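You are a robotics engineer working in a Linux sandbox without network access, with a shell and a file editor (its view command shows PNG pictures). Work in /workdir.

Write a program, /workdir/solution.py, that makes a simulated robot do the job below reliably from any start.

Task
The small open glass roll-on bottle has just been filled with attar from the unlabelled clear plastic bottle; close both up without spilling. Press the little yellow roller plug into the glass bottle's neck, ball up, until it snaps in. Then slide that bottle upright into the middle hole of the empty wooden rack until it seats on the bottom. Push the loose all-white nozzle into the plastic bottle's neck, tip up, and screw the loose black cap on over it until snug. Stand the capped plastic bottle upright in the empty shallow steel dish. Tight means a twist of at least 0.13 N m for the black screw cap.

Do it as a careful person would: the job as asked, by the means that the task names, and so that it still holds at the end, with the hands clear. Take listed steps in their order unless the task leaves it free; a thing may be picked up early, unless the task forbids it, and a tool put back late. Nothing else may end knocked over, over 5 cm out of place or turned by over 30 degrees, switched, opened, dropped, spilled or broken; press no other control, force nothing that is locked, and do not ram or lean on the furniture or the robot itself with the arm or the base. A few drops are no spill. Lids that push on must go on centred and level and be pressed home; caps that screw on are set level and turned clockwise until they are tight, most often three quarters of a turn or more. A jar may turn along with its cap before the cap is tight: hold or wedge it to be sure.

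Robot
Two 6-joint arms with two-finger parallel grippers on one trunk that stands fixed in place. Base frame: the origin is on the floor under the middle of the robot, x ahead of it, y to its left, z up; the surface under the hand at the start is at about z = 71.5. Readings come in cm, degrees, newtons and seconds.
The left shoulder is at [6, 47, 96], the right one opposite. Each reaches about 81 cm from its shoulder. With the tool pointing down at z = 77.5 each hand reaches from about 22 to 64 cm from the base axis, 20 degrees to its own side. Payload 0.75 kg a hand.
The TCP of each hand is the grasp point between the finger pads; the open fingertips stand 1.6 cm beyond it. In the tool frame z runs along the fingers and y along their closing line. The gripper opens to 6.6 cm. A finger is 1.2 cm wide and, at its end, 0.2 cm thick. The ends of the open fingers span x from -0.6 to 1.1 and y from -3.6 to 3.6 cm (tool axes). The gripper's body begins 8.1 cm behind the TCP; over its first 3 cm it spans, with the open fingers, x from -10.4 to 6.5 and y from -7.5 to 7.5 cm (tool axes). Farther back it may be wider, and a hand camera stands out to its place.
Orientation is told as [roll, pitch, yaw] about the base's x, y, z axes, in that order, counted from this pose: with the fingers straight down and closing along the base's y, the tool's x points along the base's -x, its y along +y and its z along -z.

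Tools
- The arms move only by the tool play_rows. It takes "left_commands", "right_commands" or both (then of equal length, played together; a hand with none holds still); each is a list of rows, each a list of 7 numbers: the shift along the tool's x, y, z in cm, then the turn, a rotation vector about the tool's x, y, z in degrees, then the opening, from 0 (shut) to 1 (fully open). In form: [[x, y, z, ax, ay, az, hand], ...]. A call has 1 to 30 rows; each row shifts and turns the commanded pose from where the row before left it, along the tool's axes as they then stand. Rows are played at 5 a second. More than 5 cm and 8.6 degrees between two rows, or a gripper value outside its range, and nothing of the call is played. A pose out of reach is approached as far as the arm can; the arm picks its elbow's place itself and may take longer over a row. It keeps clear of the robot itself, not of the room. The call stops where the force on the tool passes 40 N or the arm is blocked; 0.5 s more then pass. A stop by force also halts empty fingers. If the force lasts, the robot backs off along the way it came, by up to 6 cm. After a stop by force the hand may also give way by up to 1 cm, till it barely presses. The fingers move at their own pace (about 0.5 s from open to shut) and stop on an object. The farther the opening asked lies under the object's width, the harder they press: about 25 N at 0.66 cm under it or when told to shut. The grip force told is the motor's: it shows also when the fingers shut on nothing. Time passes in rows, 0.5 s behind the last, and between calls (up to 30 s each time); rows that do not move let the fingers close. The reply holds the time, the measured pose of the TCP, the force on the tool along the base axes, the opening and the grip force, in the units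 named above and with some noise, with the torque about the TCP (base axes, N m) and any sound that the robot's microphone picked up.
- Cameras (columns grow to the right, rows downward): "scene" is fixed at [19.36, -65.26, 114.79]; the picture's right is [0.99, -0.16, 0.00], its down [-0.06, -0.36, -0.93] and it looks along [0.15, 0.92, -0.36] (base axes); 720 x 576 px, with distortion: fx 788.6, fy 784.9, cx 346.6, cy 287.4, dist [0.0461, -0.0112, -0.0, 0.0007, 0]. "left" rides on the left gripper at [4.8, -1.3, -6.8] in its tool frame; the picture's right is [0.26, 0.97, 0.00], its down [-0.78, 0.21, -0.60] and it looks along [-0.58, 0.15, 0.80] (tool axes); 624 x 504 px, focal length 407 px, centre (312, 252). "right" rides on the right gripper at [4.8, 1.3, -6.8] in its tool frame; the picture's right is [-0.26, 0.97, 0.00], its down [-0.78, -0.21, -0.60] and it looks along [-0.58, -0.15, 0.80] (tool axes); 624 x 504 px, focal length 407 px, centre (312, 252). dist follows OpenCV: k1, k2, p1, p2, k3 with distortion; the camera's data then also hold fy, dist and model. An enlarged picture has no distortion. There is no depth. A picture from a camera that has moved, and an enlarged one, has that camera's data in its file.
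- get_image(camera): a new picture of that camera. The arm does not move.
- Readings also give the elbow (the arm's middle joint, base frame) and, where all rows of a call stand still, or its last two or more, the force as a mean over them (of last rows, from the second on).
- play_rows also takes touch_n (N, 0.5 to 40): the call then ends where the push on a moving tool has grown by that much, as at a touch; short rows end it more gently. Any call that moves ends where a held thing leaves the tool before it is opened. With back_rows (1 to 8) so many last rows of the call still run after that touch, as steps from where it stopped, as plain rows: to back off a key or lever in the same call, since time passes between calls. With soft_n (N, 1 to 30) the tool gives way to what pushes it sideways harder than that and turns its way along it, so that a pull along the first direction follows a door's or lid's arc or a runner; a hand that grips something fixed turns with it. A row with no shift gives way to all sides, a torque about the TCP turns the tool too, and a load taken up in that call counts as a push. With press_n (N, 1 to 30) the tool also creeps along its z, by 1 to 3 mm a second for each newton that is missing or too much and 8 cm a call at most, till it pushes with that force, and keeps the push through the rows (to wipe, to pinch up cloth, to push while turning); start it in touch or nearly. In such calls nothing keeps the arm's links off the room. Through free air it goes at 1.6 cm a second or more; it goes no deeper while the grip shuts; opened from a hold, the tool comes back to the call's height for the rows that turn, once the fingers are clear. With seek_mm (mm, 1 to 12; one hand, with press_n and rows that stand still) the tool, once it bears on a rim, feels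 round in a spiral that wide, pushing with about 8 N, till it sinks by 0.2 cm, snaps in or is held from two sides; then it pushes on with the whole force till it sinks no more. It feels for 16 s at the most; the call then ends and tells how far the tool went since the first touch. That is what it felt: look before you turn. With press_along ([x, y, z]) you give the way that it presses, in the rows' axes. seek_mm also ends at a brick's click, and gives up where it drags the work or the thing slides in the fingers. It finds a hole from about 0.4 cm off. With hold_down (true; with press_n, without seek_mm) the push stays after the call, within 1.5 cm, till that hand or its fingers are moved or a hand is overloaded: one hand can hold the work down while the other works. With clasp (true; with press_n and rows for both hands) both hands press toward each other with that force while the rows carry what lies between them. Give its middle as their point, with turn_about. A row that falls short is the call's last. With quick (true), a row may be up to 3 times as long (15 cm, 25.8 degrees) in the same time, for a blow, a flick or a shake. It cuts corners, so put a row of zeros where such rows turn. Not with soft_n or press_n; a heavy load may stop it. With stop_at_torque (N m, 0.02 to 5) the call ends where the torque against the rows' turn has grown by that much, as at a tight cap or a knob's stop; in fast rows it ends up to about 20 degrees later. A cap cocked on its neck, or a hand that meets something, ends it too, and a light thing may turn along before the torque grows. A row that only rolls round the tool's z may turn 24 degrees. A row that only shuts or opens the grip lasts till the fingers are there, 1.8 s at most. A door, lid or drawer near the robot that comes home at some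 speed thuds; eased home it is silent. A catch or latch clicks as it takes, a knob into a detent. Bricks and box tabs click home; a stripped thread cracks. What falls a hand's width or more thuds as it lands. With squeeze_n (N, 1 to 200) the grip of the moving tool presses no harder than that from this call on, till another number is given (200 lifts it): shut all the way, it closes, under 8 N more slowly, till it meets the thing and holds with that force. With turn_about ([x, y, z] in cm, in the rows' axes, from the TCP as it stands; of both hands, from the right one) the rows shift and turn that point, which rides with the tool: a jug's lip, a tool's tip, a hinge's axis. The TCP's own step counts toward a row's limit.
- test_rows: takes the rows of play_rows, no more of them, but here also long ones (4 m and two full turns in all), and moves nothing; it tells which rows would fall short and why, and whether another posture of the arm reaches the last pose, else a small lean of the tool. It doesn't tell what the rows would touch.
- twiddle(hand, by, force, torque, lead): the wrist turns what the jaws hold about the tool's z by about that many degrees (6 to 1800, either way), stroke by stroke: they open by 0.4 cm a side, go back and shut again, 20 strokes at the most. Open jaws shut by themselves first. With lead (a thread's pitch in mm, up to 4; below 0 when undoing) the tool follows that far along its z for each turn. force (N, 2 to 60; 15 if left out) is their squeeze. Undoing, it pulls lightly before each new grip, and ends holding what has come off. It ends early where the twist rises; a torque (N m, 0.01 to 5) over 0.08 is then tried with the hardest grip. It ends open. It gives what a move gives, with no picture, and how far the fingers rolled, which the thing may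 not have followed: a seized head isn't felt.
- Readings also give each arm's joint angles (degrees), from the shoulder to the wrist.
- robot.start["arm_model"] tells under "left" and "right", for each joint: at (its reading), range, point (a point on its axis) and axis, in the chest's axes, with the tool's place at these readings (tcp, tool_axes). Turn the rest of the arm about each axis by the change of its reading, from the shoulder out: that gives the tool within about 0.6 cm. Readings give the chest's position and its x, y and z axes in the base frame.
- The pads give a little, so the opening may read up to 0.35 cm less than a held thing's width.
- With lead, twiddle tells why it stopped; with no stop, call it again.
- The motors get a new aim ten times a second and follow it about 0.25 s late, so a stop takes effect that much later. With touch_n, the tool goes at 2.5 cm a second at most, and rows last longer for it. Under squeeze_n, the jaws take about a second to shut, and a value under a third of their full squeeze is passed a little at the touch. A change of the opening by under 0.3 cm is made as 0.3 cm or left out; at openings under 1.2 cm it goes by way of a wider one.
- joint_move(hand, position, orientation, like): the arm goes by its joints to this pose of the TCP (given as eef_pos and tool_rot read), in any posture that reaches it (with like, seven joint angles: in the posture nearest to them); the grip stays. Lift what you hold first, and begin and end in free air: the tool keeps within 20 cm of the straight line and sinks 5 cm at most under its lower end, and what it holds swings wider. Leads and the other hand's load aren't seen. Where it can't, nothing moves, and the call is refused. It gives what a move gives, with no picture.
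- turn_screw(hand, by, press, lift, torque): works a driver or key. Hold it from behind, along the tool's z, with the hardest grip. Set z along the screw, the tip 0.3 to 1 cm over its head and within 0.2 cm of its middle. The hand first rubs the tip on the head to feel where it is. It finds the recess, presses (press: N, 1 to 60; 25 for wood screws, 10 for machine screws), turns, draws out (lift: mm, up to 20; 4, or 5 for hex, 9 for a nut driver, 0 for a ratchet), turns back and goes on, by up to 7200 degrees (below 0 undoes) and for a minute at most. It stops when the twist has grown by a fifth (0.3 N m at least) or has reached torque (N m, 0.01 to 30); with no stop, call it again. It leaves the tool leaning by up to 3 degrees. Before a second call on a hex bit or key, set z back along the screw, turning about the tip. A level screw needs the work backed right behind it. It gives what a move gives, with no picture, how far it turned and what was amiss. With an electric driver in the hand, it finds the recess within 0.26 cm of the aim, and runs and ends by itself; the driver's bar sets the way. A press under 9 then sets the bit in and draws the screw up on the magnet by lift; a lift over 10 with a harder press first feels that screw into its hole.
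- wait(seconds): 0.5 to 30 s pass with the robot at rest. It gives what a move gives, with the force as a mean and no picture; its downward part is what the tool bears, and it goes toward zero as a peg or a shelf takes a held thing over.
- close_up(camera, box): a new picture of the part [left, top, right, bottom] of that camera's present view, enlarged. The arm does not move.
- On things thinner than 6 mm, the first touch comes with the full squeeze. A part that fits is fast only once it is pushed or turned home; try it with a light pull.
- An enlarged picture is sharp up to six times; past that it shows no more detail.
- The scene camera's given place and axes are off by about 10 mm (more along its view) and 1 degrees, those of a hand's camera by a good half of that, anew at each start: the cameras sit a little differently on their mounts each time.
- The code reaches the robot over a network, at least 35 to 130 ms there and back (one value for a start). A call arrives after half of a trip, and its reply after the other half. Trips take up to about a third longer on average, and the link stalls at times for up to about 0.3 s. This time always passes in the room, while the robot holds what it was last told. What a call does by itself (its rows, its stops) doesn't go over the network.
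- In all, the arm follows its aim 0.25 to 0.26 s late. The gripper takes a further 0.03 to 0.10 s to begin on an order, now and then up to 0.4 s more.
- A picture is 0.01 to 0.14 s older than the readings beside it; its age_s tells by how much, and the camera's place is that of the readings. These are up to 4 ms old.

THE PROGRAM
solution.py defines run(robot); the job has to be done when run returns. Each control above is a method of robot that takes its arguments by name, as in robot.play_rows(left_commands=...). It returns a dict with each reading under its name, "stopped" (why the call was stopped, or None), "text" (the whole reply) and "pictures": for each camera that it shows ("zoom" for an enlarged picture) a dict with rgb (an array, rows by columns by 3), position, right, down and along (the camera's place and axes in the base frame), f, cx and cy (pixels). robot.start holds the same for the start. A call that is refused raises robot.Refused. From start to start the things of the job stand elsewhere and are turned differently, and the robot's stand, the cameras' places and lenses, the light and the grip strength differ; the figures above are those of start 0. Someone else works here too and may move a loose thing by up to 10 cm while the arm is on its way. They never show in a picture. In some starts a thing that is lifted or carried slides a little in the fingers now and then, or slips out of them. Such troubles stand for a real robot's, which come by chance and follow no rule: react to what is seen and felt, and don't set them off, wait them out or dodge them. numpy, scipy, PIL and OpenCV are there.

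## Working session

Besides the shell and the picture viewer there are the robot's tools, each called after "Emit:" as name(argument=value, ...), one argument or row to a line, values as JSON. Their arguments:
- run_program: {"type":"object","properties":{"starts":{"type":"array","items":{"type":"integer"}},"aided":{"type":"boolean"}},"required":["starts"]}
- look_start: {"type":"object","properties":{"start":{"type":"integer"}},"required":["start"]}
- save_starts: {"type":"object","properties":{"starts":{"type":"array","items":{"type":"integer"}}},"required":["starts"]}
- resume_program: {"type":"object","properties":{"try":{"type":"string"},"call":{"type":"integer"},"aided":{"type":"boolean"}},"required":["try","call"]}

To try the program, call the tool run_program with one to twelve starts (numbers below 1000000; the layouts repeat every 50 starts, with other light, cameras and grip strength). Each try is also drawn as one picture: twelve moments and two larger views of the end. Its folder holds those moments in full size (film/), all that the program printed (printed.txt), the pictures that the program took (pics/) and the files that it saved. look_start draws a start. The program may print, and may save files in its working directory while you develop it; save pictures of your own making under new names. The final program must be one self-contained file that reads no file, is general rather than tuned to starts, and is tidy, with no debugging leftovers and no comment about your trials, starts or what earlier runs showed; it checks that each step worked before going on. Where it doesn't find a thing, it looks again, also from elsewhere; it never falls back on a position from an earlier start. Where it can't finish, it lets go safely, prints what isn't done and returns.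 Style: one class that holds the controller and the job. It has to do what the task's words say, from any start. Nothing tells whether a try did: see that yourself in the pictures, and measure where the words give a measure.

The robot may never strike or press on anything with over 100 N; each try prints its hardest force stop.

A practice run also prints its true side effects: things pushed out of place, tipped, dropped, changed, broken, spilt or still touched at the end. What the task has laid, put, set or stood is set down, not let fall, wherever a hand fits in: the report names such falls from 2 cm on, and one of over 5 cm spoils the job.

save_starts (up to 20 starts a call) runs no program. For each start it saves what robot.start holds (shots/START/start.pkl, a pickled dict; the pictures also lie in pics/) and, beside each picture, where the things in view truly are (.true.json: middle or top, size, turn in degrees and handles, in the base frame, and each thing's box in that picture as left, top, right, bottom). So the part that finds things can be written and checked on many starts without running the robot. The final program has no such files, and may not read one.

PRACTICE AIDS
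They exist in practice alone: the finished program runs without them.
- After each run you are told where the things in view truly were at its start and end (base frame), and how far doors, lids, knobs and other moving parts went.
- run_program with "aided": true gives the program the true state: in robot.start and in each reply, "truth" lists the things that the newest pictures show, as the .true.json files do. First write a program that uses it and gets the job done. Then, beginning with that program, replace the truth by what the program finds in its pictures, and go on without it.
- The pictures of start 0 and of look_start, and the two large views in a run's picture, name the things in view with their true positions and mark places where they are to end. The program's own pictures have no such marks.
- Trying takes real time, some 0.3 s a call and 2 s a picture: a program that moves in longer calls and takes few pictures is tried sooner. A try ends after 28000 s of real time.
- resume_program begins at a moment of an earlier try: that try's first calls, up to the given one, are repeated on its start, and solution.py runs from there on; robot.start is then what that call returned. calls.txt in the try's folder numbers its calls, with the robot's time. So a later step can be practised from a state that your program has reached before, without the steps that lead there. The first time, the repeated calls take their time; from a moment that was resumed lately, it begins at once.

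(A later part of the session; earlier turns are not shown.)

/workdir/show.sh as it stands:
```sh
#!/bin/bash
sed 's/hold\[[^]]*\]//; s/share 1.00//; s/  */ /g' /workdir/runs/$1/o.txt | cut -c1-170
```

```bash
cd /workdir && cat src/p5_handling.py src/p6_job.py
```

```text
    # ------------------------------------------------------------ planning

    def clearance(self, balls, ignore):
        """The least gap between balls (x, y, z, radius) and the robot's shelf or the things on the table."""
        solid = np.vstack([pillars(thing) for thing in self.things if thing.foot is not None and thing not in ignore]
                          + [[SHELF[0] - 1e3, 0, SHELF[1], 1e3]])
        aside = np.linalg.norm(balls[:, None, :2] - solid[:, :2], axis=-1) - solid[:, 3]
        above = balls[:, None, 2] - solid[:, 2]
        return (np.hypot(np.maximum(aside, 0), np.maximum(above, 0)) - balls[:, 3:]).min()

    def hand_room(self, point, axes, opening, ignore):
        """The room round a hand whose fingertips are at this point."""
        finger = FINGER_BALLS + [0, opening / 2, 0, 0]
        balls = np.vstack([finger, finger * [1, -1, 1, 1], BODY_BALLS])
        balls[:, :3] = point + (balls[:, :3] - TIP) @ axes.T
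        return self.clearance(balls, ignore)

    def stance(self, arm, thing, foot, ignore=(), lean=0.0):
        """The tool's axes that hold a thing at a place with the most room to spare; None if none do."""
        point, best, most = foot + UP * thing.grip, None, -np.inf
        for turn in np.arange(-135, 136, 15) * DEG:
            axes = attitude(bearing(arm, point) + turn, lean)
            if np.linalg.norm(point + axes @ (WRIST - TIP) - arm.shoulder) < REACH:
                room = self.hand_room(point, axes, opening_for(thing), [thing, *ignore])
                if room > 0.3 and min(room, 2.0) - 0.3 * abs(turn) > most:
                    best, most = axes, min(room, 2.0) - 0.3 * abs(turn)
        return best

    def route(self, thing, goal, ignore=()):
        """The arm, and its axes at both ends, that can take a thing to a goal with the least lean."""
        for lean in np.array([0, 10, 20, 30, 40]) * DEG:
            for arm in sorted(self.arms, key=lambda arm: apart(arm.shoulder, goal)):
                ends = [self.stance(arm, thing, foot, ignore, lean) for foot in (thing.foot, goal)]
                if all(axes is not None for axes in ends):
                    return arm, *ends
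        return None

    def suits(self, thing, foot, arms):
        """Whether these arms can work on a thing at a place: upright, and on the plastic bottle from the side too."""
        if thing is self.plastic:
            body, back, axes = side_grip(foot)
            if foot[0] < SHELF[0] + 10.5 or min(
                    self.hand_room(body + back * way, axes, FULL_OPENING, [thing, self.nozzle, self.cap])
                    for way in (-1, 3, 7)) < 0.5:
                return False
        return all(self.stance(arm, thing, foot) is not None for arm in arms)

    def free_spot(self, thing, arms):
        """The nearest place with room round it that suits these arms."""
        places = [over(place, 0) for place in PLAN[::5, ::5].reshape(-1, 2) if SHELF[0] + 11 < place[0] < 42
                  and all(apart(place, arm.shoulder) < REACH - 2 for arm in arms)]
        for room in (3.5, 1.5):
            for foot in sorted(places, key=lambda place: apart(place, thing.foot)):
                if (self.clearance(np.r_[foot, thing.profile[0][0]][None], [thing]) > room
                        and foot[0] > self.edge + 4 and self.suits(thing, foot, arms)):
                    return foot
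        raise Trouble(f"there is no free place for the {thing.name}")

    # ------------------------------------------------------------ handling

    def approach(self, arm, point, axes, tip):
        """Come down the last bit to a pose, beginning squarely over it."""
        self.move(arm, point + UP * 0.9, axes, tip, pace=1.5)
        self.settle(arm, point + UP * 0.8, axes, tip, 0.1, 0.3, tries=4)
        self.move(arm, point + UP * 0.15, axes, tip, pace=0.5)
        self.settle(arm, point, axes, tip, 0.07, 0.07)
        if np.linalg.norm(self.pose(arm, tip)[0] - point) > 0.4:
            raise Trouble(f"the {arm.name} hand doesn't get into position")

    def pick(self, arm, thing, axes, tip=TIP):
        """Look at a thing from above and from near by, and grip it where it stands."""
        self.park(self.left if arm is self.right else self.right)
        self.travel(arm, over(thing.foot, max(CRUISE, top_of(thing) + 5)), axes, tip)
        self.grip(arm, opening_for(thing))
        self.measure(arm, thing, 1.2)
        self.move(arm, over(thing.foot, top_of(thing) + 1.2), axes, tip, pace=2)
        self.measure(arm, thing, 0.3)
        self.approach(arm, thing.foot + UP * thing.grip, axes, tip)
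        self.measure(arm, thing, 0.2)
        self.take(arm, thing)

    def take(self, arm, thing):
        """Shut the jaws on a thing, and note where it lies in them."""
        self.grip(arm, 0.0)
        self.rest()
        tcp, axes = self.pose(arm, np.zeros(3))
        arm.load, arm.hold, arm.lean = thing, axes.T @ (thing.foot - tcp), lean_of(axes)
        arm.hold[1] = 0.0
        if abs(self.width(arm) - thing.width) > 0.25:
            self.release(arm)
            raise Trouble(f"the {thing.name} wasn't gripped properly")

    def let_go(self, arm):
        """Stop pressing and open the jaws."""
        self.play(arm, [arm.joints + arm.lag] * 2)
        self.grip(arm, opening_for(arm.load))
        arm.load, arm.lean = None, 0.0

    def release(self, arm):
        thing, (foot, axes) = arm.load, self.pose(arm, arm.hold)
        self.let_go(arm)
        self.move(arm, foot + UP * (height_of(thing) - thing.grip + 1.5), axes, arm.hold, pace=1)

    def holds(self, arm):
        return arm.load is not None and abs(self.width(arm) - arm.load.width) < 0.3

    def check_hold(self, arm):
        """See whether the load has slid down in the fingers, and note it. Returns how far."""
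        if not self.holds(arm):
            raise Trouble(f"the {arm.load.name} slipped in the fingers")
        self.measure(arm, arm.load, 0.6, fit_depth)
        return 0.0

    def haul(self, arm, goal, axes, above):
        """Take the load to a height over a goal, no higher than the way there needs."""
        thing, (start, first) = arm.load, self.pose(arm, arm.hold)
        for height in (above, 4.0, CRUISE - 1.5):
            way = np.linspace(over(start, height), over(goal, height), 12)
            if height >= above and self.clearance(np.c_[way, [thing.profile[0][0]] * 12], [thing]) > 0.7 and all(
                    self.hand_room(foot + UP * thing.grip, turn, thing.width, [thing]) > 1
                    for foot in way for turn in (first, axes)):
                break
        self.travel(arm, over(goal, above), axes, arm.hold, max(height, above))
        self.check_hold(arm)

    def set_down(self, arm, foot, axes):
        thing = arm.load
        self.move(arm, foot + UP * 0.25, axes, arm.hold, pace=0.5)
        self.play(arm, [self.aim(arm, foot, arm.hold, 0.25)] * 2)
        self.release(arm)
        thing.foot[2] = foot[2]

    def bring(self, thing, arms):
        """Stand a thing where these arms can work on it, unless they already can."""
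        if self.suits(thing, thing.foot, arms):
            return
        goal = self.free_spot(thing, arms)
        route = self.route(thing, goal)
        if route is None:
            raise Trouble(f"the {thing.name} is out of reach")
        arm, first, last = route
        self.pick(arm, thing, first)
        self.haul(arm, goal, last, 1.2)
        self.set_down(arm, goal, last)

    def enter(self, arm, bottle, axes, depth):
        """Bring the load over a bottle's mouth and twist it to and fro till it has sunk in by this depth."""
        level, aside = height_of(bottle), (1.0 + arm.load.profile[0][0]) * axes[:, 0]
        self.haul(arm, bottle.foot - 2.2 * axes[:, 0], axes, level + 2.5)
        for _ in range(8):
            self.measure(arm, bottle, 1.2)
            self.move(arm, over(bottle.foot, level + 1.0) - aside, axes, arm.hold, pace=1)
            self.measure(arm, bottle, 0.3)
            if self.twist_in(arm, over(bottle.foot, bottle.rim), level, axes, depth):
                return
            self.move(arm, over(arm.load.foot, level + 1.2), axes, arm.hold, pace=0.6)
            self.move(arm, over(bottle.foot, level + 2.5) - aside, axes, arm.hold, pace=1.5)
            self.check_hold(arm)
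        raise Trouble(f"the {arm.load.name} doesn't go into place on the {bottle.name}")

    def twist_in(self, arm, mouth, level, axes, depth):
        self.move(arm, over(mouth, level + 0.9), axes, arm.hold, pace=1)
        self.move(arm, mouth + UP * 0.55, axes, arm.hold, pace=0.5)
        self.settle(arm, mouth + UP * 0.3, axes, arm.hold, 0.05, 0.13)
        lowest, stalls = mouth[2], 0
        while stalls < 3:
            self.play(arm, [self.aim(arm, np.r_[mouth[:2], lowest], arm.hold, 0.35, turn=turn) for turn in TWIST])
            if not self.holds(arm):
                raise Trouble(f"the {arm.load.name} slipped in the fingers")
            height = arm.load.foot[2]
            if height < mouth[2] - depth:
                return True
            lowest, stalls = min(lowest, height), stalls + 1 if height > lowest - 0.12 else 0
        return False

    def press_in(self, arm, part, bottle):
        """Take a push-fit part, set it into a bottle's neck and press harder and harder till it snaps in."""
        first, axes = self.stance(arm, part, part.foot), self.stance(arm, part, bottle.foot + UP * part.seat, [bottle])
        if first is None or axes is None:
            raise Trouble(f"there is no room for the hand at the {part.name} or the {bottle.name}")
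        self.pick(arm, part, first)
        self.enter(arm, bottle, axes, 0.3)
        for force in (4, 8, 11, 14, 17, 20):
            command = self.aim(arm, np.r_[bottle.foot[:2], arm.load.foot[2]], arm.hold, 0.2, force)
            self.play(arm, [(arm.command + command) / 2, command, command])
            if "snap" in self.reply["text"]:
                break
        else:
            self.release(arm)
            raise Trouble(f"the {part.name} didn't snap in")
        self.join(bottle, part)
        self.release(arm)

    def join(self, bottle, part):
        crown(bottle, part)
        self.things.remove(part)
        self.loose.remove(part)

    def regrip(self, arm, angle, level):
        """Let go of the cap, turn the wrist back and take the cap again."""
        thing = arm.load
        self.let_go(arm)
        self.roll(arm, angle)
        thing.foot = over(thing.foot, level)
        self.measure(arm, thing, 0.8)
        self.settle(arm, thing.foot + UP * thing.grip, attitude(yaw_of(self.pose(arm)[1])), spindle(arm), 0.08, 0.2)
        self.take(arm, thing)

    def steady(self, bottle):
        """Hold a bottle's body from the side with the left hand."""
        arm, (body, back, axes) = self.left, side_grip(bottle.foot)
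        self.grip(arm, FULL_OPENING)
        if not self.anchor(arm, posture(arm, over([30, 22], 22), axes, PADS)):
            raise Trouble("the left hand can't turn sideways")
        self.move(arm, body + 9 * back + 4 * UP, axes, PADS, pace=2)
        self.move(arm, body + 6 * back + 0.3 * UP, axes, PADS, pace=1)
        self.move(arm, body, axes, PADS, pace=1)
        self.settle(arm, body, axes, PADS, 0.15, 0.2)
        self.grip(arm, 0.0, squeeze=20)
        self.rest(1)
        if abs(self.width(arm) - 2 * bottle.profile[0][0]) > 0.7:
            raise Trouble(f"the {bottle.name} wasn't gripped properly")

    def stand_off(self):
        """Open the left hand, draw it back from the bottle and turn it upright again."""
        arm, (point, axes) = self.left, self.pose(self.left, PADS)
        self.grip(arm, FULL_OPENING)
        self.move(arm, point + 7 * side_grip(point)[1] + 0.5 * UP, axes, PADS, pace=1)
        self.move(arm, over([30, 22], 22), axes, PADS, pace=2)
        self.anchor(arm, posture(arm, over([28, 42], 24), attitude(0), TIP))

    # ------------------------------------------------------------ the job

    def nearest_arm(self, thing):
        return min(self.arms, key=lambda arm: apart(arm.shoulder, thing.foot))

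    def plug_glass(self):
        arm = self.nearest_arm(self.plug)
        self.bring(self.plug, [arm])
        self.bring(self.glass, [arm])
        self.press_in(arm, self.plug, self.glass)

    def rack_glass(self):
        rack, glass = self.rack, self.glass
        route = self.route(glass, rack.foot + UP * rack.floor, [rack])
        if route is None:
            raise Trouble("the rack is out of reach")
        arm, first, axes = route
        self.pick(arm, glass, first)
        self.haul(arm, rack.foot - 2.0 * attitude(yaw_of(axes))[:, 0], axes, height_of(rack) + 1.5)
        self.place_rack([self.snapshot(arm)])
        mouth = holes(rack)[2]
        self.move(arm, mouth + UP * 1.2, axes, arm.hold, pace=1)
        self.approach(arm, mouth + UP * 0.2, axes, arm.hold)
        for depth in (0.5, 1.1, 1.7):
            self.settle(arm, mouth - UP * depth, axes, arm.hold, 0.1, 0.2, tries=4)
            if arm.load.foot[2] > mouth[2] - depth + 0.45:
                raise Trouble("the glass bottle doesn't go into the rack")
        self.set_down(arm, rack.foot + UP * rack.floor, axes)
        self.measure(arm, glass, 0.6)
        if apart(glass.foot, rack.foot) > 0.8:
            raise Trouble("the glass bottle isn't seated in the rack")
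        self.loose = [thing for thing in self.loose if thing not in (glass, rack)]

    def fit_nozzle(self):
        arm = self.nearest_arm(self.nozzle)
        self.bring(self.nozzle, [arm])
        self.bring(self.plastic, self.arms)
        self.press_in(arm, self.nozzle, self.plastic)

    def screw_cap(self):
        """Set the cap on and run it down with one hand, pressing so that the table holds the bottle."""
        arm, cap, bottle = self.nearest_arm(self.cap), self.cap, self.plastic
        self.bring(cap, [arm])
        self.bring(bottle, [arm])
        self.pick(arm, cap, self.stance(arm, cap, cap.foot), spindle(arm))
        self.enter(arm, bottle, attitude(bearing(arm, bottle.foot) + 135 * DEG), 0.6)
        self.join(bottle, cap)
        for stroke, force in enumerate((3, 5)):
            if stroke:
                self.regrip(arm, 280 * DEG, cap.seat + 0.15)
                bottle.foot = over(arm.load.foot, 0)
            for _ in range(4):
                place = np.r_[bottle.foot[:2], arm.load.foot[2]]
                self.roll(arm, -70 * DEG, self.aim(arm, place, arm.hold, 0.25, force))
        self.release(arm)
        bottle.foot = over(cap.foot, 0)

    def tighten_cap(self):
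        """Hold the bottle with the left hand while the right one turns the cap tight."""
        arm, bottle = self.right, self.plastic
        self.bring(bottle, [arm])
        self.pick(arm, bottle, attitude(135 * DEG), spindle(arm))
        self.steady(bottle)
        twists = [0.0]
        while np.mean(twists[-2:]) < TIGHT:
            if len(twists) > 160:
                raise Trouble("the cap doesn't get tight")
            if len(twists) % 13 == 0:
                self.regrip(arm, 135 * DEG - yaw_of(self.pose(arm)[1]), 0)
            self.roll(arm, -3 * DEG)
            twists.append(self.twist(arm))
        self.play(arm, [arm.joints + arm.lag] * 2)
        self.stand_off()
        self.release(arm)
        bottle.foot[2] = TABLE

    def dish_plastic(self):
        dish, bottle = self.dish, self.plastic
        route = self.route(bottle, dish.foot + UP * dish.floor, [dish])
        if route is None:
            raise Trouble("the dish is out of reach")
        arm, first, axes = route
        self.pick(arm, bottle, first)
        self.haul(arm, dish.foot, axes, height_of(dish) + 1.5)
        self.measure(arm, dish, 1.0)
        self.move(arm, over(dish.foot, height_of(dish) + 1.2), axes, arm.hold, pace=1)
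        self.set_down(arm, dish.foot + UP * dish.floor, axes)
        self.measure(arm, bottle, 0.8)
        self.measure(arm, dish, 1.0)
        if apart(bottle.foot, dish.foot) > 1.5:
            raise Trouble("the plastic bottle doesn't stand in the dish")

    def clear_hands(self):
        """Bring both hands upright and up from the table; a hand that has lost its load opens."""
        if lean_of(self.pose(self.left)[1]) > 60 * DEG:
            self.stand_off()
        for arm in self.arms:
            if arm.load is not None and (not self.holds(arm) or arm.load not in self.loose):
                self.release(arm)
            tip = TIP if arm.load is None else arm.hold
            point = self.pose(arm, tip)[0]
            if point[2] < TABLE + CRUISE:
                self.move(arm, over(point, CRUISE), tip=tip, pace=1)

    def unload(self):
        for arm in self.arms:
            if arm.load is not None:
                goal = self.free_spot(arm.load, [arm])
                axes = self.stance(arm, arm.load, goal, lean=arm.lean)
                self.travel(arm, over(goal, 1.5), axes, arm.hold)
                self.set_down(arm, goal, axes)

    def attempt(self, step, afresh):
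        """Do a step; after a trouble, look at everything anew and try again. Returns the trouble that remains."""
        trouble = None
        for _ in range(5):
            try:
                if afresh or trouble:
                    self.clear_hands()
                    self.survey()
                    self.unload()
                step()
                return None
            except (Trouble, self.robot.Refused) as error:
                trouble = error
                print(f"Trouble: {trouble}.")
        return trouble

    def work(self):
        steps = [(self.plug_glass, "pressing the roller plug in"), (self.rack_glass, "racking the glass bottle"),
                 (self.fit_nozzle, "pressing the nozzle in"), (self.screw_cap, "screwing the cap on"),
                 (self.tighten_cap, "tightening the cap"), (self.dish_plastic, "standing the bottle in the dish")]
        for number, (step, _) in enumerate(steps):
            if self.attempt(step, afresh=number == 0):
                print("Not done:", ", ".join(text for _, text in steps[number:]) + ".")
                break
        for action in (self.clear_hands, self.unload, lambda: self.park(self.right), lambda: self.park(self.left)):
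            try:
                action()
            except (Trouble, self.robot.Refused) as error:
                print(f"The hands may not be clear: {error}.")


def run(robot):
    AttarJob(robot).work()
```

```bash
cd /workdir && cat dev/harness.py dev/x_a.py dev/x_b.py dev/load.py dev/t12.py dev/t11.py; cat dev/ed.py
```

```text
# ======== development harness (not part of the final file)
import pickle, traceback, time as _time
from PIL import Image
np.set_printoptions(precision=2, suppress=True, linewidth=200)
NM={'plug':'roller plug','glass':'roll-on bottle','rack':'bottle rack','nozzle':'white nozzle','plastic':'plain plastic bottle','cap':'black screw cap','dish':'steel drip dish'}
class Recorder:
    def __init__(s, robot):
        s._r=robot; s.Refused=robot.Refused; s.start=robot.start; s.log=[]; s.T={t['name']:t for t in robot.start.get('truth',[])}; s.out=open('o.txt','w'); s.t=0; s.states={}
    def __getattr__(s, name):
        def call(**kw):
            try: r=getattr(s._r,name)(**kw)
            except s.Refused as e:
                s.log.append((name,kw,None)); s.p('REFUSED',name,e); raise
            for t in r.get('truth',[]): s.T[t['name']]=t
            s.t=r.get('time',s.t)
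            s.log.append((name,kw,{**r,'pictures':{c:{k:v for k,v in p.items() if k!='rgb'} for c,p in r['pictures'].items()}}))
            L=[l for l in r['text'].split('\n') if l and not l.startswith(('stops so','left_','right_','time','chest','truth','left joints','right joints'))]
            if 'time' in r and (L or r['stopped']): s.p('   TEXT',r['stopped'],' / '.join(L)[:160] if not r['stopped'] else '')
            return r
        return call
    def p(s,*a): print('#%d t%.0f'%(len(s.log),s.t),*a,file=s.out,flush=True)
    def c(s,n): return np.array(s.T[NM[n.split()[0]]]['centre'])
    def tr(s,n):
        t=s.T.get(NM[n.split()[0]]);return '' if t is None else '%s%s/%d'%(n[:4],t['centre'],t['tilt'])
    def save(s): pickle.dump(dict(start=s.start,log=s.log,states=s.states),open('log.pkl','wb'))
def instrument(R,job):
    """log what the job does"""
    G=globals();fit0=G['fit_rings'];cal0=G['calibrate'];S={'in':0}
    def cal(arms,views,things):
        m=cal0(arms,views,things);R.p('calibrate %.2f'%m,[sum(len(v.sightings) for v in views if v.arm is a) for a in arms],*[a.errors[24:] for a in arms],'max sigma',[round(float(np.abs(a.errors/ERRORS).max()),1) for a in arms]);return m
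    G['calibrate']=cal;m0=job.measure;fd0=G['fit_depth']
    def measure(arm,thing,reach,fitter=fit0):
        def fit(view,thing,foot,reach):
            f,q,sh=fitter(view,thing,foot,reach)
            R.p('   measure'+('' if fitter is fit0 else '3d'),thing.name,f,'moved',(f-foot) if fitter is fit0 else job.pose(arm)[1].T@(f-foot),'fit %.2f share %.2f'%(q,sh),R.tr(thing.name));im=(view.rgb*(.7+.3*view.clear[...,None])).astype(np.uint8)
            for pts,_ in ring_outline(view,thing.rings,f):
                for u in pixels(view,pts): cv2.circle(im,tuple((np.clip(u,-999,999)*16).astype(int)),30,(255,0,0),-1,cv2.LINE_AA,4)
            cv2.putText(im,'%d %s %.2f'%(len(R.log),thing.name[:7],q),(5,30),0,1,(0,255,0),2);Image.fromarray(im).save('v%03d.jpg'%len(R.log))
            return f,q,sh
        return m0(arm,thing,reach,fit)
    job.measure=measure
    def show(a):
        if isinstance(a,SimpleNamespace): return a.name
        if isinstance(a,np.ndarray) and a.shape==(3,3): return 'yaw%.0f/lean%.0f'%(yaw_of(a)/DEG,np.arccos(-a[2,2])/DEG)
        if isinstance(a,(list,tuple)): return '['+' '.join(show(x) for x in a)+']'
        return '%.2f'%a if isinstance(a,float) else str(a)
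    def state(arm):
        tip=TIP if arm.load is None else arm.hold;p,A=job.pose(arm,tip)
        return '%s %s w%.2f F%s'%(p,'' if arm.load is None else 'hold%s %s'%(arm.hold,R.tr(arm.load.name)),job.width(arm),job.reply[arm.name+'_wrist_force'])+' Mz%.2f'%job.twist(arm)
    def wrapm(name,before,after):
        f=getattr(job,name,None)
        if f is None: return
        def g(*a,**k):
            if before:
                R.p(name,*[show(x) for x in a])
                if not a: R.states[len(R.log)]=(name,pickle.dumps({k:v for k,v in vars(job).items() if k not in('robot','reply') and not callable(v)}))
            S['in']+=name.startswith(('measure','check_hold'))
            try: r=f(*a,**k)
            except Trouble as e:
                if not a: R.p('TROUBLE',name,e,short_tb())
                raise
            finally: S['in']-=name.startswith(('measure','check_hold'))
            if after and (name!='play' or S.get('play')): R.p('  /'+name,'' if r is None else show(r),state(a[0]))
            return r
        setattr(job,name,g)
    for n in BEFORE+AFTER: wrapm(n,n in BEFORE,n in AFTER)
    play0=job.play
    def play(arm,commands,**k):
        import sys;r=play0(arm,commands,**k)
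        if sys._getframe(1).f_code.co_name not in('move','nudge','grip'): R.p('    play',sys._getframe(1).f_code.co_name,state(arm))
        return r
    job.play=play
    read0=job.read;W={}
    def read(reply):
        read0(reply)
        for n in NM:
            t=R.T.get(NM[n])
            if t is None: continue
            c=np.array(t['centre']);held=[a for a in job.arms if a.load is not None and a.load.name.split()[0]==n]
            if held:
                a=held[0];tcp,A=job.pose(a,np.zeros(3));h=A.T@(c-tcp);dz=t['foot_top_z'][0]-a.load.foot[2]
                if n in W and W[n][0] and abs(dz-W[n][2])>.19: R.p('!!SLID',n,'%.2f'%(dz-W[n][2]),state(a))
                W[n]=(1,c,dz,t['tilt'])
            else:
                if n in W and not W[n][0] and (np.linalg.norm(c-W[n][1])>1.5 or abs(t['tilt']-W[n][3])>15) and all(a.load is None or a.load.name[:2]+n[:2] not in('glpl','plno','plca') for a in job.arms): R.p('!!MOVED',n,W[n][1],R.tr(n),*[job.pose(a)[0] for a in job.arms])
                W[n]=(0,c,0,t['tilt'])
    job.read=read
    st0=job.take_stock
    def stock(views,things):
        r=st0(views,things);R.p('stock',*['%s %s'%(t.name[:4],None if t.foot is None else (t.foot[:2]-R.c(t.name)[:2] if R.tr(t.name) else t.foot[:2])) for t in things]);return r
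    job.take_stock=stock
BEFORE=['survey','plug_glass','rack_glass','fit_nozzle','screw_cap','tighten_cap','dish_plastic','pick','enter','haul','set_down','steady','clear_hands','unload']
AFTER=['settle','take','pick_','release','haul_',]
def restore(R,job,run,call):
    D=pickle.load(open('/workdir/runs/%s/log.pkl'%run,'rb'));vars(job).update(pickle.loads(D['states'][call][1]));R.log=D['log'][:call];R.states={k:v for k,v in D['states'].items() if k<call}
    for n,kw,r in R.log:
        for t in (r or {}).get('truth',[]): R.T[t['name']]=t

def resumed(robot,run,step):
    R=Recorder(robot);job=AttarJob.__new__(AttarJob);job.robot=R;job.reply=robot.start
    D=pickle.load(open('/workdir/runs/%s/log.pkl'%run,'rb'));call=[k for k,(n,b) in sorted(D['states'].items()) if n==step][0];R.start=D['start'];restore(R,job,run,call);instrument(R,job);return R,job
def mark(R,job,name): R.states[len(R.log)]=(name,pickle.dumps({k:v for k,v in vars(job).items() if k not in('robot','reply') and not callable(v)}))
def short_tb(): return ' < '.join('%s:%d'%(f.name,f.lineno) for f in traceback.extract_tb(__import__('sys').exc_info()[2])[::-1] if f.name!='g')
def reshape(job):
    """resumed states hold the shapes of their time: take the present ones for loose parts"""
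    for t in job.things:
        if t.profile==SHAPES[t.name]['profile']: vars(t).update(SHAPES[t.name])
def go(robot,run,step,steps):
    R,job=resumed(robot,run,step);reshape(job);upgrade(job)
    try:
        for s in steps: getattr(job,s)() if isinstance(s,str) else s(R,job)
        mark(R,job,'end')
    except Exception as e: R.p('FAIL',repr(e),short_tb());print(e)
    finally: R.save()
def upgrade(job):
    if not hasattr(job,'loose'): job.loose=list(job.things);job.edge=job.rack.foot[0]-30
    for a in job.arms: a.lean=getattr(a,'lean',0.)
def run(robot):
    R=Recorder(robot);job=AttarJob(R);instrument(R,job)
    try: job.work();mark(R,job,'end');R.p('END',*[R.tr(n) for n in NM])
    except Exception as e: R.p('FAIL',repr(e),short_tb());print(repr(e))
    finally: R.save()
def exp(R,job):
    arm,bottle=job.right,job.plastic
    def tt(s):
        c,b=R.T['black screw cap'],R.T['plain plastic bottle'];R.p(s,'rel',(c['yaw']-b['yaw'])%360,'bottle',b['centre'],b['yaw'],b['tilt'],'yaw %.1f'%(yaw_of(job.pose(arm)[1])/DEG),'T %.2f'%job.twist(arm),'wL',job.width(job.left),job.reply['left_gripper_force'])
    job.pick(arm, bottle, attitude(125 * DEG), spindle(arm));tt('picked')
    job.steady(bottle);tt('steady')
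    R.close_up(camera='scene',box=[80,120,440,480])
    for i in range(18):
        job.roll(arm,-4*DEG);tt('piece')
        if i==9: job.grip(job.left,0.);R.close_up(camera='scene',box=[80,120,440,480])
    job.play(arm, [arm.joints + arm.lag] * 2);job.stand_off();tt('off');job.release(arm)
def run(robot): go(robot,'033_start2','tighten_cap',[exp,'dish_plastic'])
import sys,pickle,glob,os,time; sys.path.insert(0,'/workdir/src')
import job as J
from job import *
from PIL import Image
np.set_printoptions(precision=2,suppress=True,linewidth=200)
NM={'plug':'roller plug','glass':'roll-on bottle','rack':'bottle rack','nozzle':'white nozzle','plastic':'plain plastic bottle','cap':'black screw cap','dish':'steel drip dish'}
def pics(run):
    return sorted((f for f in glob.glob(run+'/pics/*.png') if not os.path.basename(f).startswith('000')),key=lambda f:int(os.path.basename(f).split('_')[0]))
class Replay:
    """answers calls from a recorded log, in order; only pictures are taken at face value"""
    class Refused(Exception): pass
    def __init__(s,run):
        D=pickle.load(open(run+'/log.pkl','rb'));s.start=D['start'];s.log=D['log'];F=iter(pics(run));s.T={t['name']:t for t in s.start.get('truth',[])};s.T0=dict(s.T)
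        for n,kw,r in s.log:
            for c,p in (r or {}).get('pictures',{}).items(): p['file']=next(F)
            for t in (r or {}).get('truth',[]): s.T0.setdefault(t['name'],t)
    def c(s,n): return np.array(s.T0[NM[n]]['centre'])
def load(run):
    R=Replay(run);job=AttarJob(R);V=[]
    for i,(n,kw,r) in enumerate(R.log):
        if r is None: continue
        for t in r.get('truth',[]): R.T[t['name']]=t
        if 'time' in r: last=r
        if n in('get_image','close_up') and kw['camera']!='scene':
            job.read(last);arm=getattr(job,kw['camera']);p=dict(list(r['pictures'].values())[0]);p['rgb']=np.array(Image.open(p['file']))
            axes=camera_axes(p)@arm.sight.T;arm.joints=solve(arm,p['position']-axes@arm.eye,axes,arm.joints)[0]
            v=make_view(arm,p,job.width(arm));v.file=p['file'];v.kind=n;v.T=dict(R.T);v.call=i+1;V.append(v)
    return R,job,V
RUNS=sorted(glob.glob('/workdir/runs/028_*'))
def sheet(ims,cols,name='/workdir/m1.png'):
    h,w=ims[0].shape[:2];ims=[cv2.resize(i if i.ndim==3 else np.dstack([i]*3),(w,h)) for i in ims];ims+=[0*ims[0]]*(-len(ims)%cols)
    Image.fromarray(np.clip(np.vstack([np.hstack(ims[i:i+cols]) for i in range(0,len(ims),cols)]),0,255).astype(np.uint8)).save(name)
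from t7 import *
def views(run):
    D=pickle.load(open(run+'/log.pkl','rb'));S=pickle.loads(sorted(D['states'].items())[-1][1][1]);job=AttarJob(SimpleNamespace(start=D['start']))
    for a in job.arms: a.errors=S[a.name].errors
    F=pics(run);L=[(i,n,kw,r) for i,(n,kw,r) in enumerate(D['log']) if r and r['pictures']];V={}
    for (i,n,kw,r),f in zip(L[::-1],F[::-1]):
        if kw['camera']=='scene': continue
        last=[x[2] for x in D['log'][:i] if x[2] and 'time' in x[2]][-1]
        job.read(last);arm=getattr(job,kw['camera']);p=dict(list(r['pictures'].values())[0]);p['rgb']=np.array(Image.open(f))
        axes=camera_axes(p)@arm.sight.T;arm.joints=solve(arm,p['position']-axes@arm.eye,axes,arm.joints)[0]
        v=V[i+1]=make_view(arm,p,job.width(arm));v.file=f;v.T={t['name']:t for t in r.get('truth',[])}
    return job,S,V
if __name__=='__main__':
    job,S,V=views('/workdir/runs/035_start2');b=S['plastic']
    for k in (375,382):
        v=V[k];tcp,A=tool_pose(v.arm,v.joints,np.zeros(3));f0=tcp+A@[.42,0,10.79]
        for dz in np.arange(-.9,.5,.15):
            f,q,sh=fit_rings(v,b,f0+UP*dz,.6);print(k,'%.2f'%dz,A.T@(f-tcp),'%.2f %.2f'%(q,sh))
from t7 import *
def follow(run,name,thing,a0,a1,hold):
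    D=pickle.load(open('/workdir/runs/'+run+'/log.pkl','rb'));job=AttarJob(SimpleNamespace(start=D['start']));arm=getattr(job,name)
    arm.errors=pickle.loads(sorted(D['states'].items())[-1][1][1])[name].errors;print(arm.errors/ERRORS)
    for i,(n,kw,r) in enumerate(D['log']):
        if a0<=i+1<=a1 and r and 'time' in r:
            job.read(r);t={t['name']:t for t in r.get('truth',[])}.get(NM[thing]);p,A=tool_pose(arm,arm.joints,hold)
            print(i+1,n[:4],p,t and (t['centre'],t['foot_top_z'],t['tilt']),r[name+'_grip_width'],r[name+'_wrist_force'])
    print([t for t in r['truth'] if 'dish' in t['name']])
if __name__=='__main__': follow(sys.argv[1],sys.argv[2],sys.argv[3],int(sys.argv[4]),int(sys.argv[5]),np.array(eval(sys.argv[6])))
def sub(p,*pairs):
    p='/workdir/'+p;s=open(p).read()
    for a,b in pairs:
        assert s.count(a)==1,(p,a,s.count(a));s=s.replace(a,b)
    open(p,'w').write(s)
def cut(p,a,b,new):
    p='/workdir/'+p;s=open(p).read();i=s.index(a);j=s.index(b,i) if b else len(s);open(p,'w').write(s[:i]+new+s[j:])
```

```bash
cd /workdir && ./show.sh 037_start200 | head -120
```

```text
#0 t0 clear_hands
#0 t0 survey
#78 t99 calibrate 0.04 [12, 26] [-0. 0.01 -0.03] [-0.01 0.02 -0.01] max sigma [2.1, 1.5]
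#78 t99 stock dish [ 0.37 -0.09] plug [ 0.39 -0.11] nozz [ 0.4 -0.1] cap [ 0.41 -0.17]
#78 t99 calibrate 0.11 [48, 56] [-0.01 -0.07 -0.05] [ 0.01 0.04 -0.03] max sigma [2.3, 1.5]
#78 t99 calibrate 0.10 [48, 56] [-0.01 -0.06 -0.05] [ 0.01 0.05 -0.03] max sigma [2.3, 1.5]
#78 t99 stock dish [ 0.63 -0.08] plug [ 0.58 -0.07] nozz [ 0.58 -0.06] cap [ 0.61 -0.09] plas [ 0.51 -0.16] glas [ 0.54 -0.05]
#78 t99 unload
#78 t99 plug_glass
#78 t99 pick left plug yaw76/lean0
#83 t116 measure plug [43.6 10.95 71.5 ] moved [0.02 0.01 0. ] fit 0.75 plug[43.0, 11.0, 72.3]/0
#86 t119 measure plug [43.59 10.97 71.5 ] moved [-0.01 0.02 0. ] fit 0.85 plug[43.0, 11.0, 72.3]/0
#87 t120 /settle True [43.5 10.94 73.4 ] w2.90 F[1.6, -1.8, 4.7] Mz0.03
#89 t122 /settle True [43.61 11.01 72.63] w2.90 F[-10.5, 9.8, 4.1] Mz0.02
#91 t123 measure plug [43.57 10.97 71.5 ] moved [-0.02 -0. 0. ] fit 0.85 plug[43.0, 11.0, 72.3]/0
#93 t125 /take [43.8 10.91 71.5 ] plug[43.2, 10.9, 72.3]/1 w0.86 F[0.0, -0.2, 2.2] Mz0.04
#93 t125 enter left glass bottle yaw-38/lean0 0.30
#93 t125 haul left [46.66 14.68 71.5 ] yaw-38/lean0 9.10
#97 t132 measure3d plug [46.5 14.88 81.24] moved [ 0.28 -0.05 -0.46] fit 0.75 share 0.79 plug[46.1, 14.9, 81.6]/2
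#99 t134 measure glass bottle [44.94 16.07 71.5 ] moved [0. 0.02 0. ] fit 0.63 glas[44.4, 16.1, 74.8]/0
#102 t136 measure glass bottle [44.95 16.07 71.5 ] moved [ 0.01 -0. 0. ] fit 0.63 glas[44.4, 16.1, 74.8]/0
#106 t140 /settle True [44.95 16.04 78.36] plug[44.3, 16.2, 79.2]/2 w0.86 F[-1.4, 0.1, 3.2] Mz0.02
#107 t143 play twist_in [44.94 16.12 78.08] plug[44.3, 16.3, 78.9]/2 w0.86 F[-1.0, 2.1, 8.6] Mz-0.13
#108 t146 play twist_in [44.79 16.15 77.72] plug[44.1, 16.3, 78.5]/3 w0.86 F[2.0, -0.4, 3.4] Mz0.01
#109 t147 play press_in [44.79 16.22 77.36] plug[44.1, 16.4, 78.2]/1 w0.86 F[8.9, -5.7, 11.5] Mz0.07
#110 t148 TEXT None heard: snap
#110 t148 play press_in [44.89 16.25 77.25] plug[44.2, 16.4, 78.1]/1 w0.86 F[9.5, -4.9, 19.4] Mz-0.04
#111 t149 play let_go [44.88 16.26 77.25] plug[44.2, 16.4, 78.1]/1 w0.86 F[11.5, -8.3, -0.6] Mz-0.01
#113 t151 /release [44.7 16.4 80.33] w2.87 F[-1.8, 2.3, -9.0] Mz-0.01
#113 t151 rack_glass
#113 t151 pick left glass bottle yaw-38/lean20
#119 t157 measure glass bottle [44.78 16.36 71.5 ] moved [-0.18 0.29 0. ] fit 0.79 glas[44.2, 16.4, 74.8]/0
#122 t160 measure glass bottle [44.77 16.34 71.5 ] moved [-0. -0.02 0. ] fit 0.83 glas[44.2, 16.4, 74.8]/0
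#123 t161 /settle True [44.79 16.3 76.44] w3.67 F[-4.6, 3.1, 5.7] Mz-0.05
#126 t164 /settle True [44.8 16.35 75.49] w3.67 F[4.5, -2.7, -8.2] Mz0.02
#128 t165 measure glass bottle [44.78 16.34 71.5 ] moved [0.01 0. 0. ] fit 0.72 glas[44.2, 16.4, 74.8]/0
#130 t167 /take [44.8 16.36 71.5 ] glas[44.2, 16.4, 74.9]/0 w1.73 F[8.4, -6.1, -1.6] Mz-0.03
#130 t167 haul left [55.17 9.76 71.5 ] yaw-37/lean20 4.60
#135 t175 measure3d glass bottle [55.71 9.61 75.94] moved [-0.39 0.13 0.26] fit 0.90 glas[54.8, 9.8, 79.4]/0
#140 t179 /settle True [53.53 10.94 75.64] glas[53.0, 10.9, 79.0]/0 w1.73 F[7.0, -5.1, -4.0] Mz-0.03
#147 t185 /settle True [53.5 10.95 74.79] glas[53.0, 10.9, 78.1]/0 w1.73 F[-2.7, 1.3, 0.9] Mz0.07
#148 t186 /settle True [53.62 10.98 74.26] glas[53.1, 11.0, 77.6]/0 w1.72 F[3.8, -2.0, 4.6] Mz0.13
#152 t189 /settle True [53.62 10.93 73.45] glas[53.1, 10.9, 76.8]/0 w1.72 F[13.8, -10.0, -6.8] Mz-0.08
#154 t190 /settle True [53.57 10.98 72.89] glas[53.1, 11.0, 76.2]/0 w1.72 F[-6.4, 5.3, 3.4] Mz0.01
#154 t190 set_down left [53.53 10.96 72.3 ] yaw-37/lean20
#156 t192 play set_down [53.43 10.98 72.28] glas[52.9, 11.0, 75.6]/0 w1.73 F[-1.6, 0.4, 7.4] Mz0.04
#157 t193 play let_go [53.43 10.98 72.29] glas[53.0, 11.0, 75.6]/0 w1.72 F[1.4, -1.3, -0.7] Mz0.06
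#159 t196 /release [53.46 11.06 80.96] w3.72 F[-1.7, 2.2, -8.9] Mz0.02
#161 t197 measure glass bottle [53.49 10.97 72.3 ] moved [ 0.06 -0.02 0. ] fit 0.81 glas[52.9, 11.0, 75.6]/0
#161 t197 fit_nozzle
#161 t197 pick left plastic bottle yaw-58/lean0
#167 t203 measure plastic bottle [31.23 6.14 71.5 ] moved [0.02 0.1 0. ] fit 0.77 plas[30.7, 6.2, 76.1]/0
#170 t206 measure plastic bottle [31.23 6.13 71.5 ] moved [ 0. -0.01 0. ] fit 0.85 plas[30.7, 6.2, 76.1]/0
#172 t208 /settle True [31.15 6.12 80.26] w4.12 F[-0.8, 1.3, 5.1] Mz-0.01
#174 t210 /settle True [31.29 6.13 79.59] w4.12 F[2.2, -2.5, 5.5] Mz-0.04
#176 t211 measure plastic bottle [31.19 6.14 71.5 ] moved [-0.04 0.01 0. ] fit 0.86 plas[30.7, 6.2, 76.1]/0
#178 t213 /take [31.26 6.18 71.5 ] plas[30.7, 6.2, 76.1]/0 w2.02 F[-0.4, 1.9, 6.2] Mz0.01
#178 t213 haul left [29. 1. 71.5] yaw-63/lean0 1.20
#182 t216 measure3d plastic bottle [29.04 1.02 72.38] moved [-0.17 0.04 0.23] fit 0.88 share 0.88 plas[28.4, 1.1, 77.2]/0
#182 t216 set_down left [29. 1. 71.5] yaw-63/lean0
#184 t219 play set_down [29.05 0.91 71.51] plas[28.5, 0.9, 76.1]/0 w2.02 F[0.1, 1.3, 6.3] Mz0.00
#185 t220 play let_go [29.05 0.9 71.51] plas[28.5, 0.9, 76.1]/0 w2.02 F[-1.1, 1.3, -2.0] Mz-0.00
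#187 t222 /release [29.08 0.91 81.92] w4.10 F[-1.2, 3.1, -8.9] Mz0.06
#187 t222 pick left nozzle yaw-45/lean0
#193 t228 measure nozzle [38.57 14.91 71.5 ] moved [-0.01 -0.03 0. ] fit 0.60 nozz[38.0, 15.0, 72.6]/0
#196 t231 measure nozzle [38.54 14.92 71.5 ] moved [-0.03 0.01 0. ] fit 0.65 nozz[38.0, 15.0, 72.6]/0
#197 t232 /settle True [38.58 14.9 74. ] w2.51 F[3.0, -3.4, 4.9] Mz0.03
#201 t236 /settle True [38.54 14.9 73.08] w2.51 F[-4.8, 3.5, 1.7] Mz0.03
#203 t237 measure nozzle [38.55 14.94 71.5 ] moved [0.01 0.02 0. ] fit 0.66 nozz[38.0, 15.0, 72.6]/0
#205 t239 /take [38.55 14.94 71.5 ] nozz[38.0, 15.0, 72.6]/1 w0.46 F[-5.4, 7.0, 2.9] Mz0.06
#205 t239 enter left plastic bottle yaw-63/lean0 0.30
#205 t239 haul left [30.02 -1.14 71.5 ] yaw-63/lean0 11.65
#209 t246 measure3d nozzle [30.08 -1.07 82.73] moved [-0.05 0.06 0.18] fit 0.58 share 0.39 nozz[29.5, -1.0, 83.9]/1
#211 t248 measure plastic bottle [29.01 0.87 71.5 ] moved [-0.03 0.03 0. ] fit 0.78 plas[28.5, 0.9, 76.1]/0
#214 t250 measure plastic bottle [29.03 0.85 71.5 ] moved [ 0.02 -0.02 0. ] fit 0.85 plas[28.5, 0.9, 76.1]/0
#221 t256 /settle True [29. 0.85 80.96] nozz[28.5, 0.9, 82.0]/1 w0.46 F[7.0, -13.1, -4.8] Mz-0.04
#222 t259 !!SLID nozzle -0.27 [29. 0.83 80.53] nozz[28.4, 1.1, 81.6]/15 w0.48 F[-1.1, 0.1, 5.6] Mz-0.05
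#222 t259 play twist_in [29. 0.83 80.53] nozz[28.4, 1.1, 81.6]/15 w0.48 F[-1.1, 0.1, 5.6] Mz-0.05
#223 t262 play twist_in [28.96 0.93 80.17] nozz[28.4, 1.1, 81.2]/10 w0.47 F[0.9, 0.5, 4.4] Mz-0.07
#224 t263 play press_in [28.98 0.89 80.13] nozz[28.4, 1.1, 81.2]/10 w0.47 F[1.8, -4.0, 12.7] Mz-0.01
#225 t264 TEXT None heard: snap
#225 t264 !!SLID nozzle 0.22 [28.95 1.1 79.61] nozz[28.4, 1.2, 80.7]/0 w0.47 F[1.0, -1.9, 14.7] Mz-0.01
#225 t264 play press_in [28.95 1.1 79.61] nozz[28.4, 1.2, 80.7]/0 w0.47 F[1.0, -1.9, 14.7] Mz-0.01
#226 t265 play let_go [28.89 1.23 79.64] nozz[28.3, 1.3, 80.7]/1 w0.47 F[-5.1, 9.0, -3.0] Mz-0.00
#228 t268 /release [28.91 1.26 83.15] w2.57 F[-0.5, 2.3, -8.8] Mz-0.04
#228 t268 screw_cap
#228 t268 pick right cap yaw48/lean0 [0.01 0. 1.68]
#236 t278 measure cap [ 38.6 -11.1 71.5] moved [-0.01 -0.01 0. ] fit 0.65 cap[38.0, -11.0, 72.8]/0
#239 t281 measure cap [ 38.63 -11.09 71.5 ] moved [0.02 0.01 0. ] fit 0.69 cap[38.0, -11.0, 72.8]/0
#240 t283 /settle True [ 38.43 -11.32 73.46] w4.40 F[-9.7, -11.6, 4.6] Mz0.05
#243 t285 /settle True [ 38.42 -11.26 72.53] w4.40 F[4.8, 5.1, 1.5] Mz0.05
#245 t286 measure cap [ 38.64 -11.07 71.5 ] moved [0.01 0.01 0. ] fit 0.68 cap[38.0, -11.0, 72.8]/0
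#247 t288 /take [ 38.6 -11.04 71.5 ] cap[38.0, -11.0, 72.8]/0 w2.44 F[1.4, 0.2, 2.9] Mz0.02
#247 t288 enter right plastic bottle yaw-161/lean0 0.60
#247 t288 haul right [26.95 0.12 71.5 ] yaw-161/lean0 12.72
#251 t297 measure3d cap [27.37 0.16 84.99] moved [ 0.38 0.01 -0.77] fit 0.26 share 0.87 cap[26.5, 0.0, 85.6]/1
#251 t297 TROUBLE screw_cap the cap isn't where it was measure:798 < measure:1228 < check_hold:922 < haul:935 < enter:960 < screw_cap:1088
#251 t297 clear_hands
#252 t299 survey
#314 t386 stock dish [ 0.66 -0.06] plas [ 0.56 -0.12]
#314 t386 unload
#316 t391 set_down right [ 28. -42. 71.5] yaw13/lean0
#318 t393 play set_down [ 27.97 -41.99 71.5 ] cap[27.3, -41.9, 72.8]/0 w2.42 F[-2.2, -1.7, 18.9] Mz-0.05
#319 t394 play let_go [ 27.92 -42.01 71.5 ] cap[27.2, -41.9, 72.8]/0 w2.42 F[0.3, -0.2, -7.2] Mz-0.01
#321 t397 /release [ 27.93 -42.04 75.8 ] w4.42 F[-1.1, 0.7, -11.9] Mz0.07
#321 t397 screw_cap
#321 t397 pick right cap yaw13/lean0 [0.01 0. 1.68]
#329 t408 measure cap [ 27.9 -42. 71.5] moved [-0.06 -0.04 0. ] fit 0.60 cap[27.3, -41.9, 72.8]/0
#332 t410 measure cap [ 27.96 -42.01 71.5 ] moved [ 0.06 -0.01 0. ] fit 0.66 cap[27.3, -41.9, 72.8]/0
#334 t412 /settle True [ 27.65 -42.08 73.38] w4.42 F[2.6, -0.9, 6.1] Mz-0.06
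#336 t414 /settle True [ 27.61 -42.08 72.54] w4.42 F[-2.0, 1.0, 7.9] Mz0.06
#338 t415 measure cap [ 27.99 -42.02 71.5 ] moved [ 0.04 -0.01 0. ] fit 0.62 cap[27.3, -41.9, 72.8]/0
#340 t418 /take [ 27.99 -42.01 71.5 ] cap[27.3, -41.9, 72.8]/0 w2.42 F[3.8, 0.9, 6.5] Mz0.07
#340 t418 enter right plastic bottle yaw-160/lean0 0.60
#340 t418 haul right [26.79 0.54 71.5 ] yaw-160/lean0 12.72
#344 t428 measure3d cap [27.11 0.55 84.09] moved [ 0.5 -0.04 -0.8 ] fit 0.27 share 0.82 cap[26.2, 0.3, 84.7]/1
#344 t428 TROUBLE screw_cap the cap isn't where it was measure:798 < measure:1228 < check_hold:922 < haul:935 < enter:960 < screw_cap:1088
#344 t428 clear_hands
#345 t430 survey
#408 t517 stock dish [ 0.66 -0.07] plas [ 0.54 -0.1 ]
```

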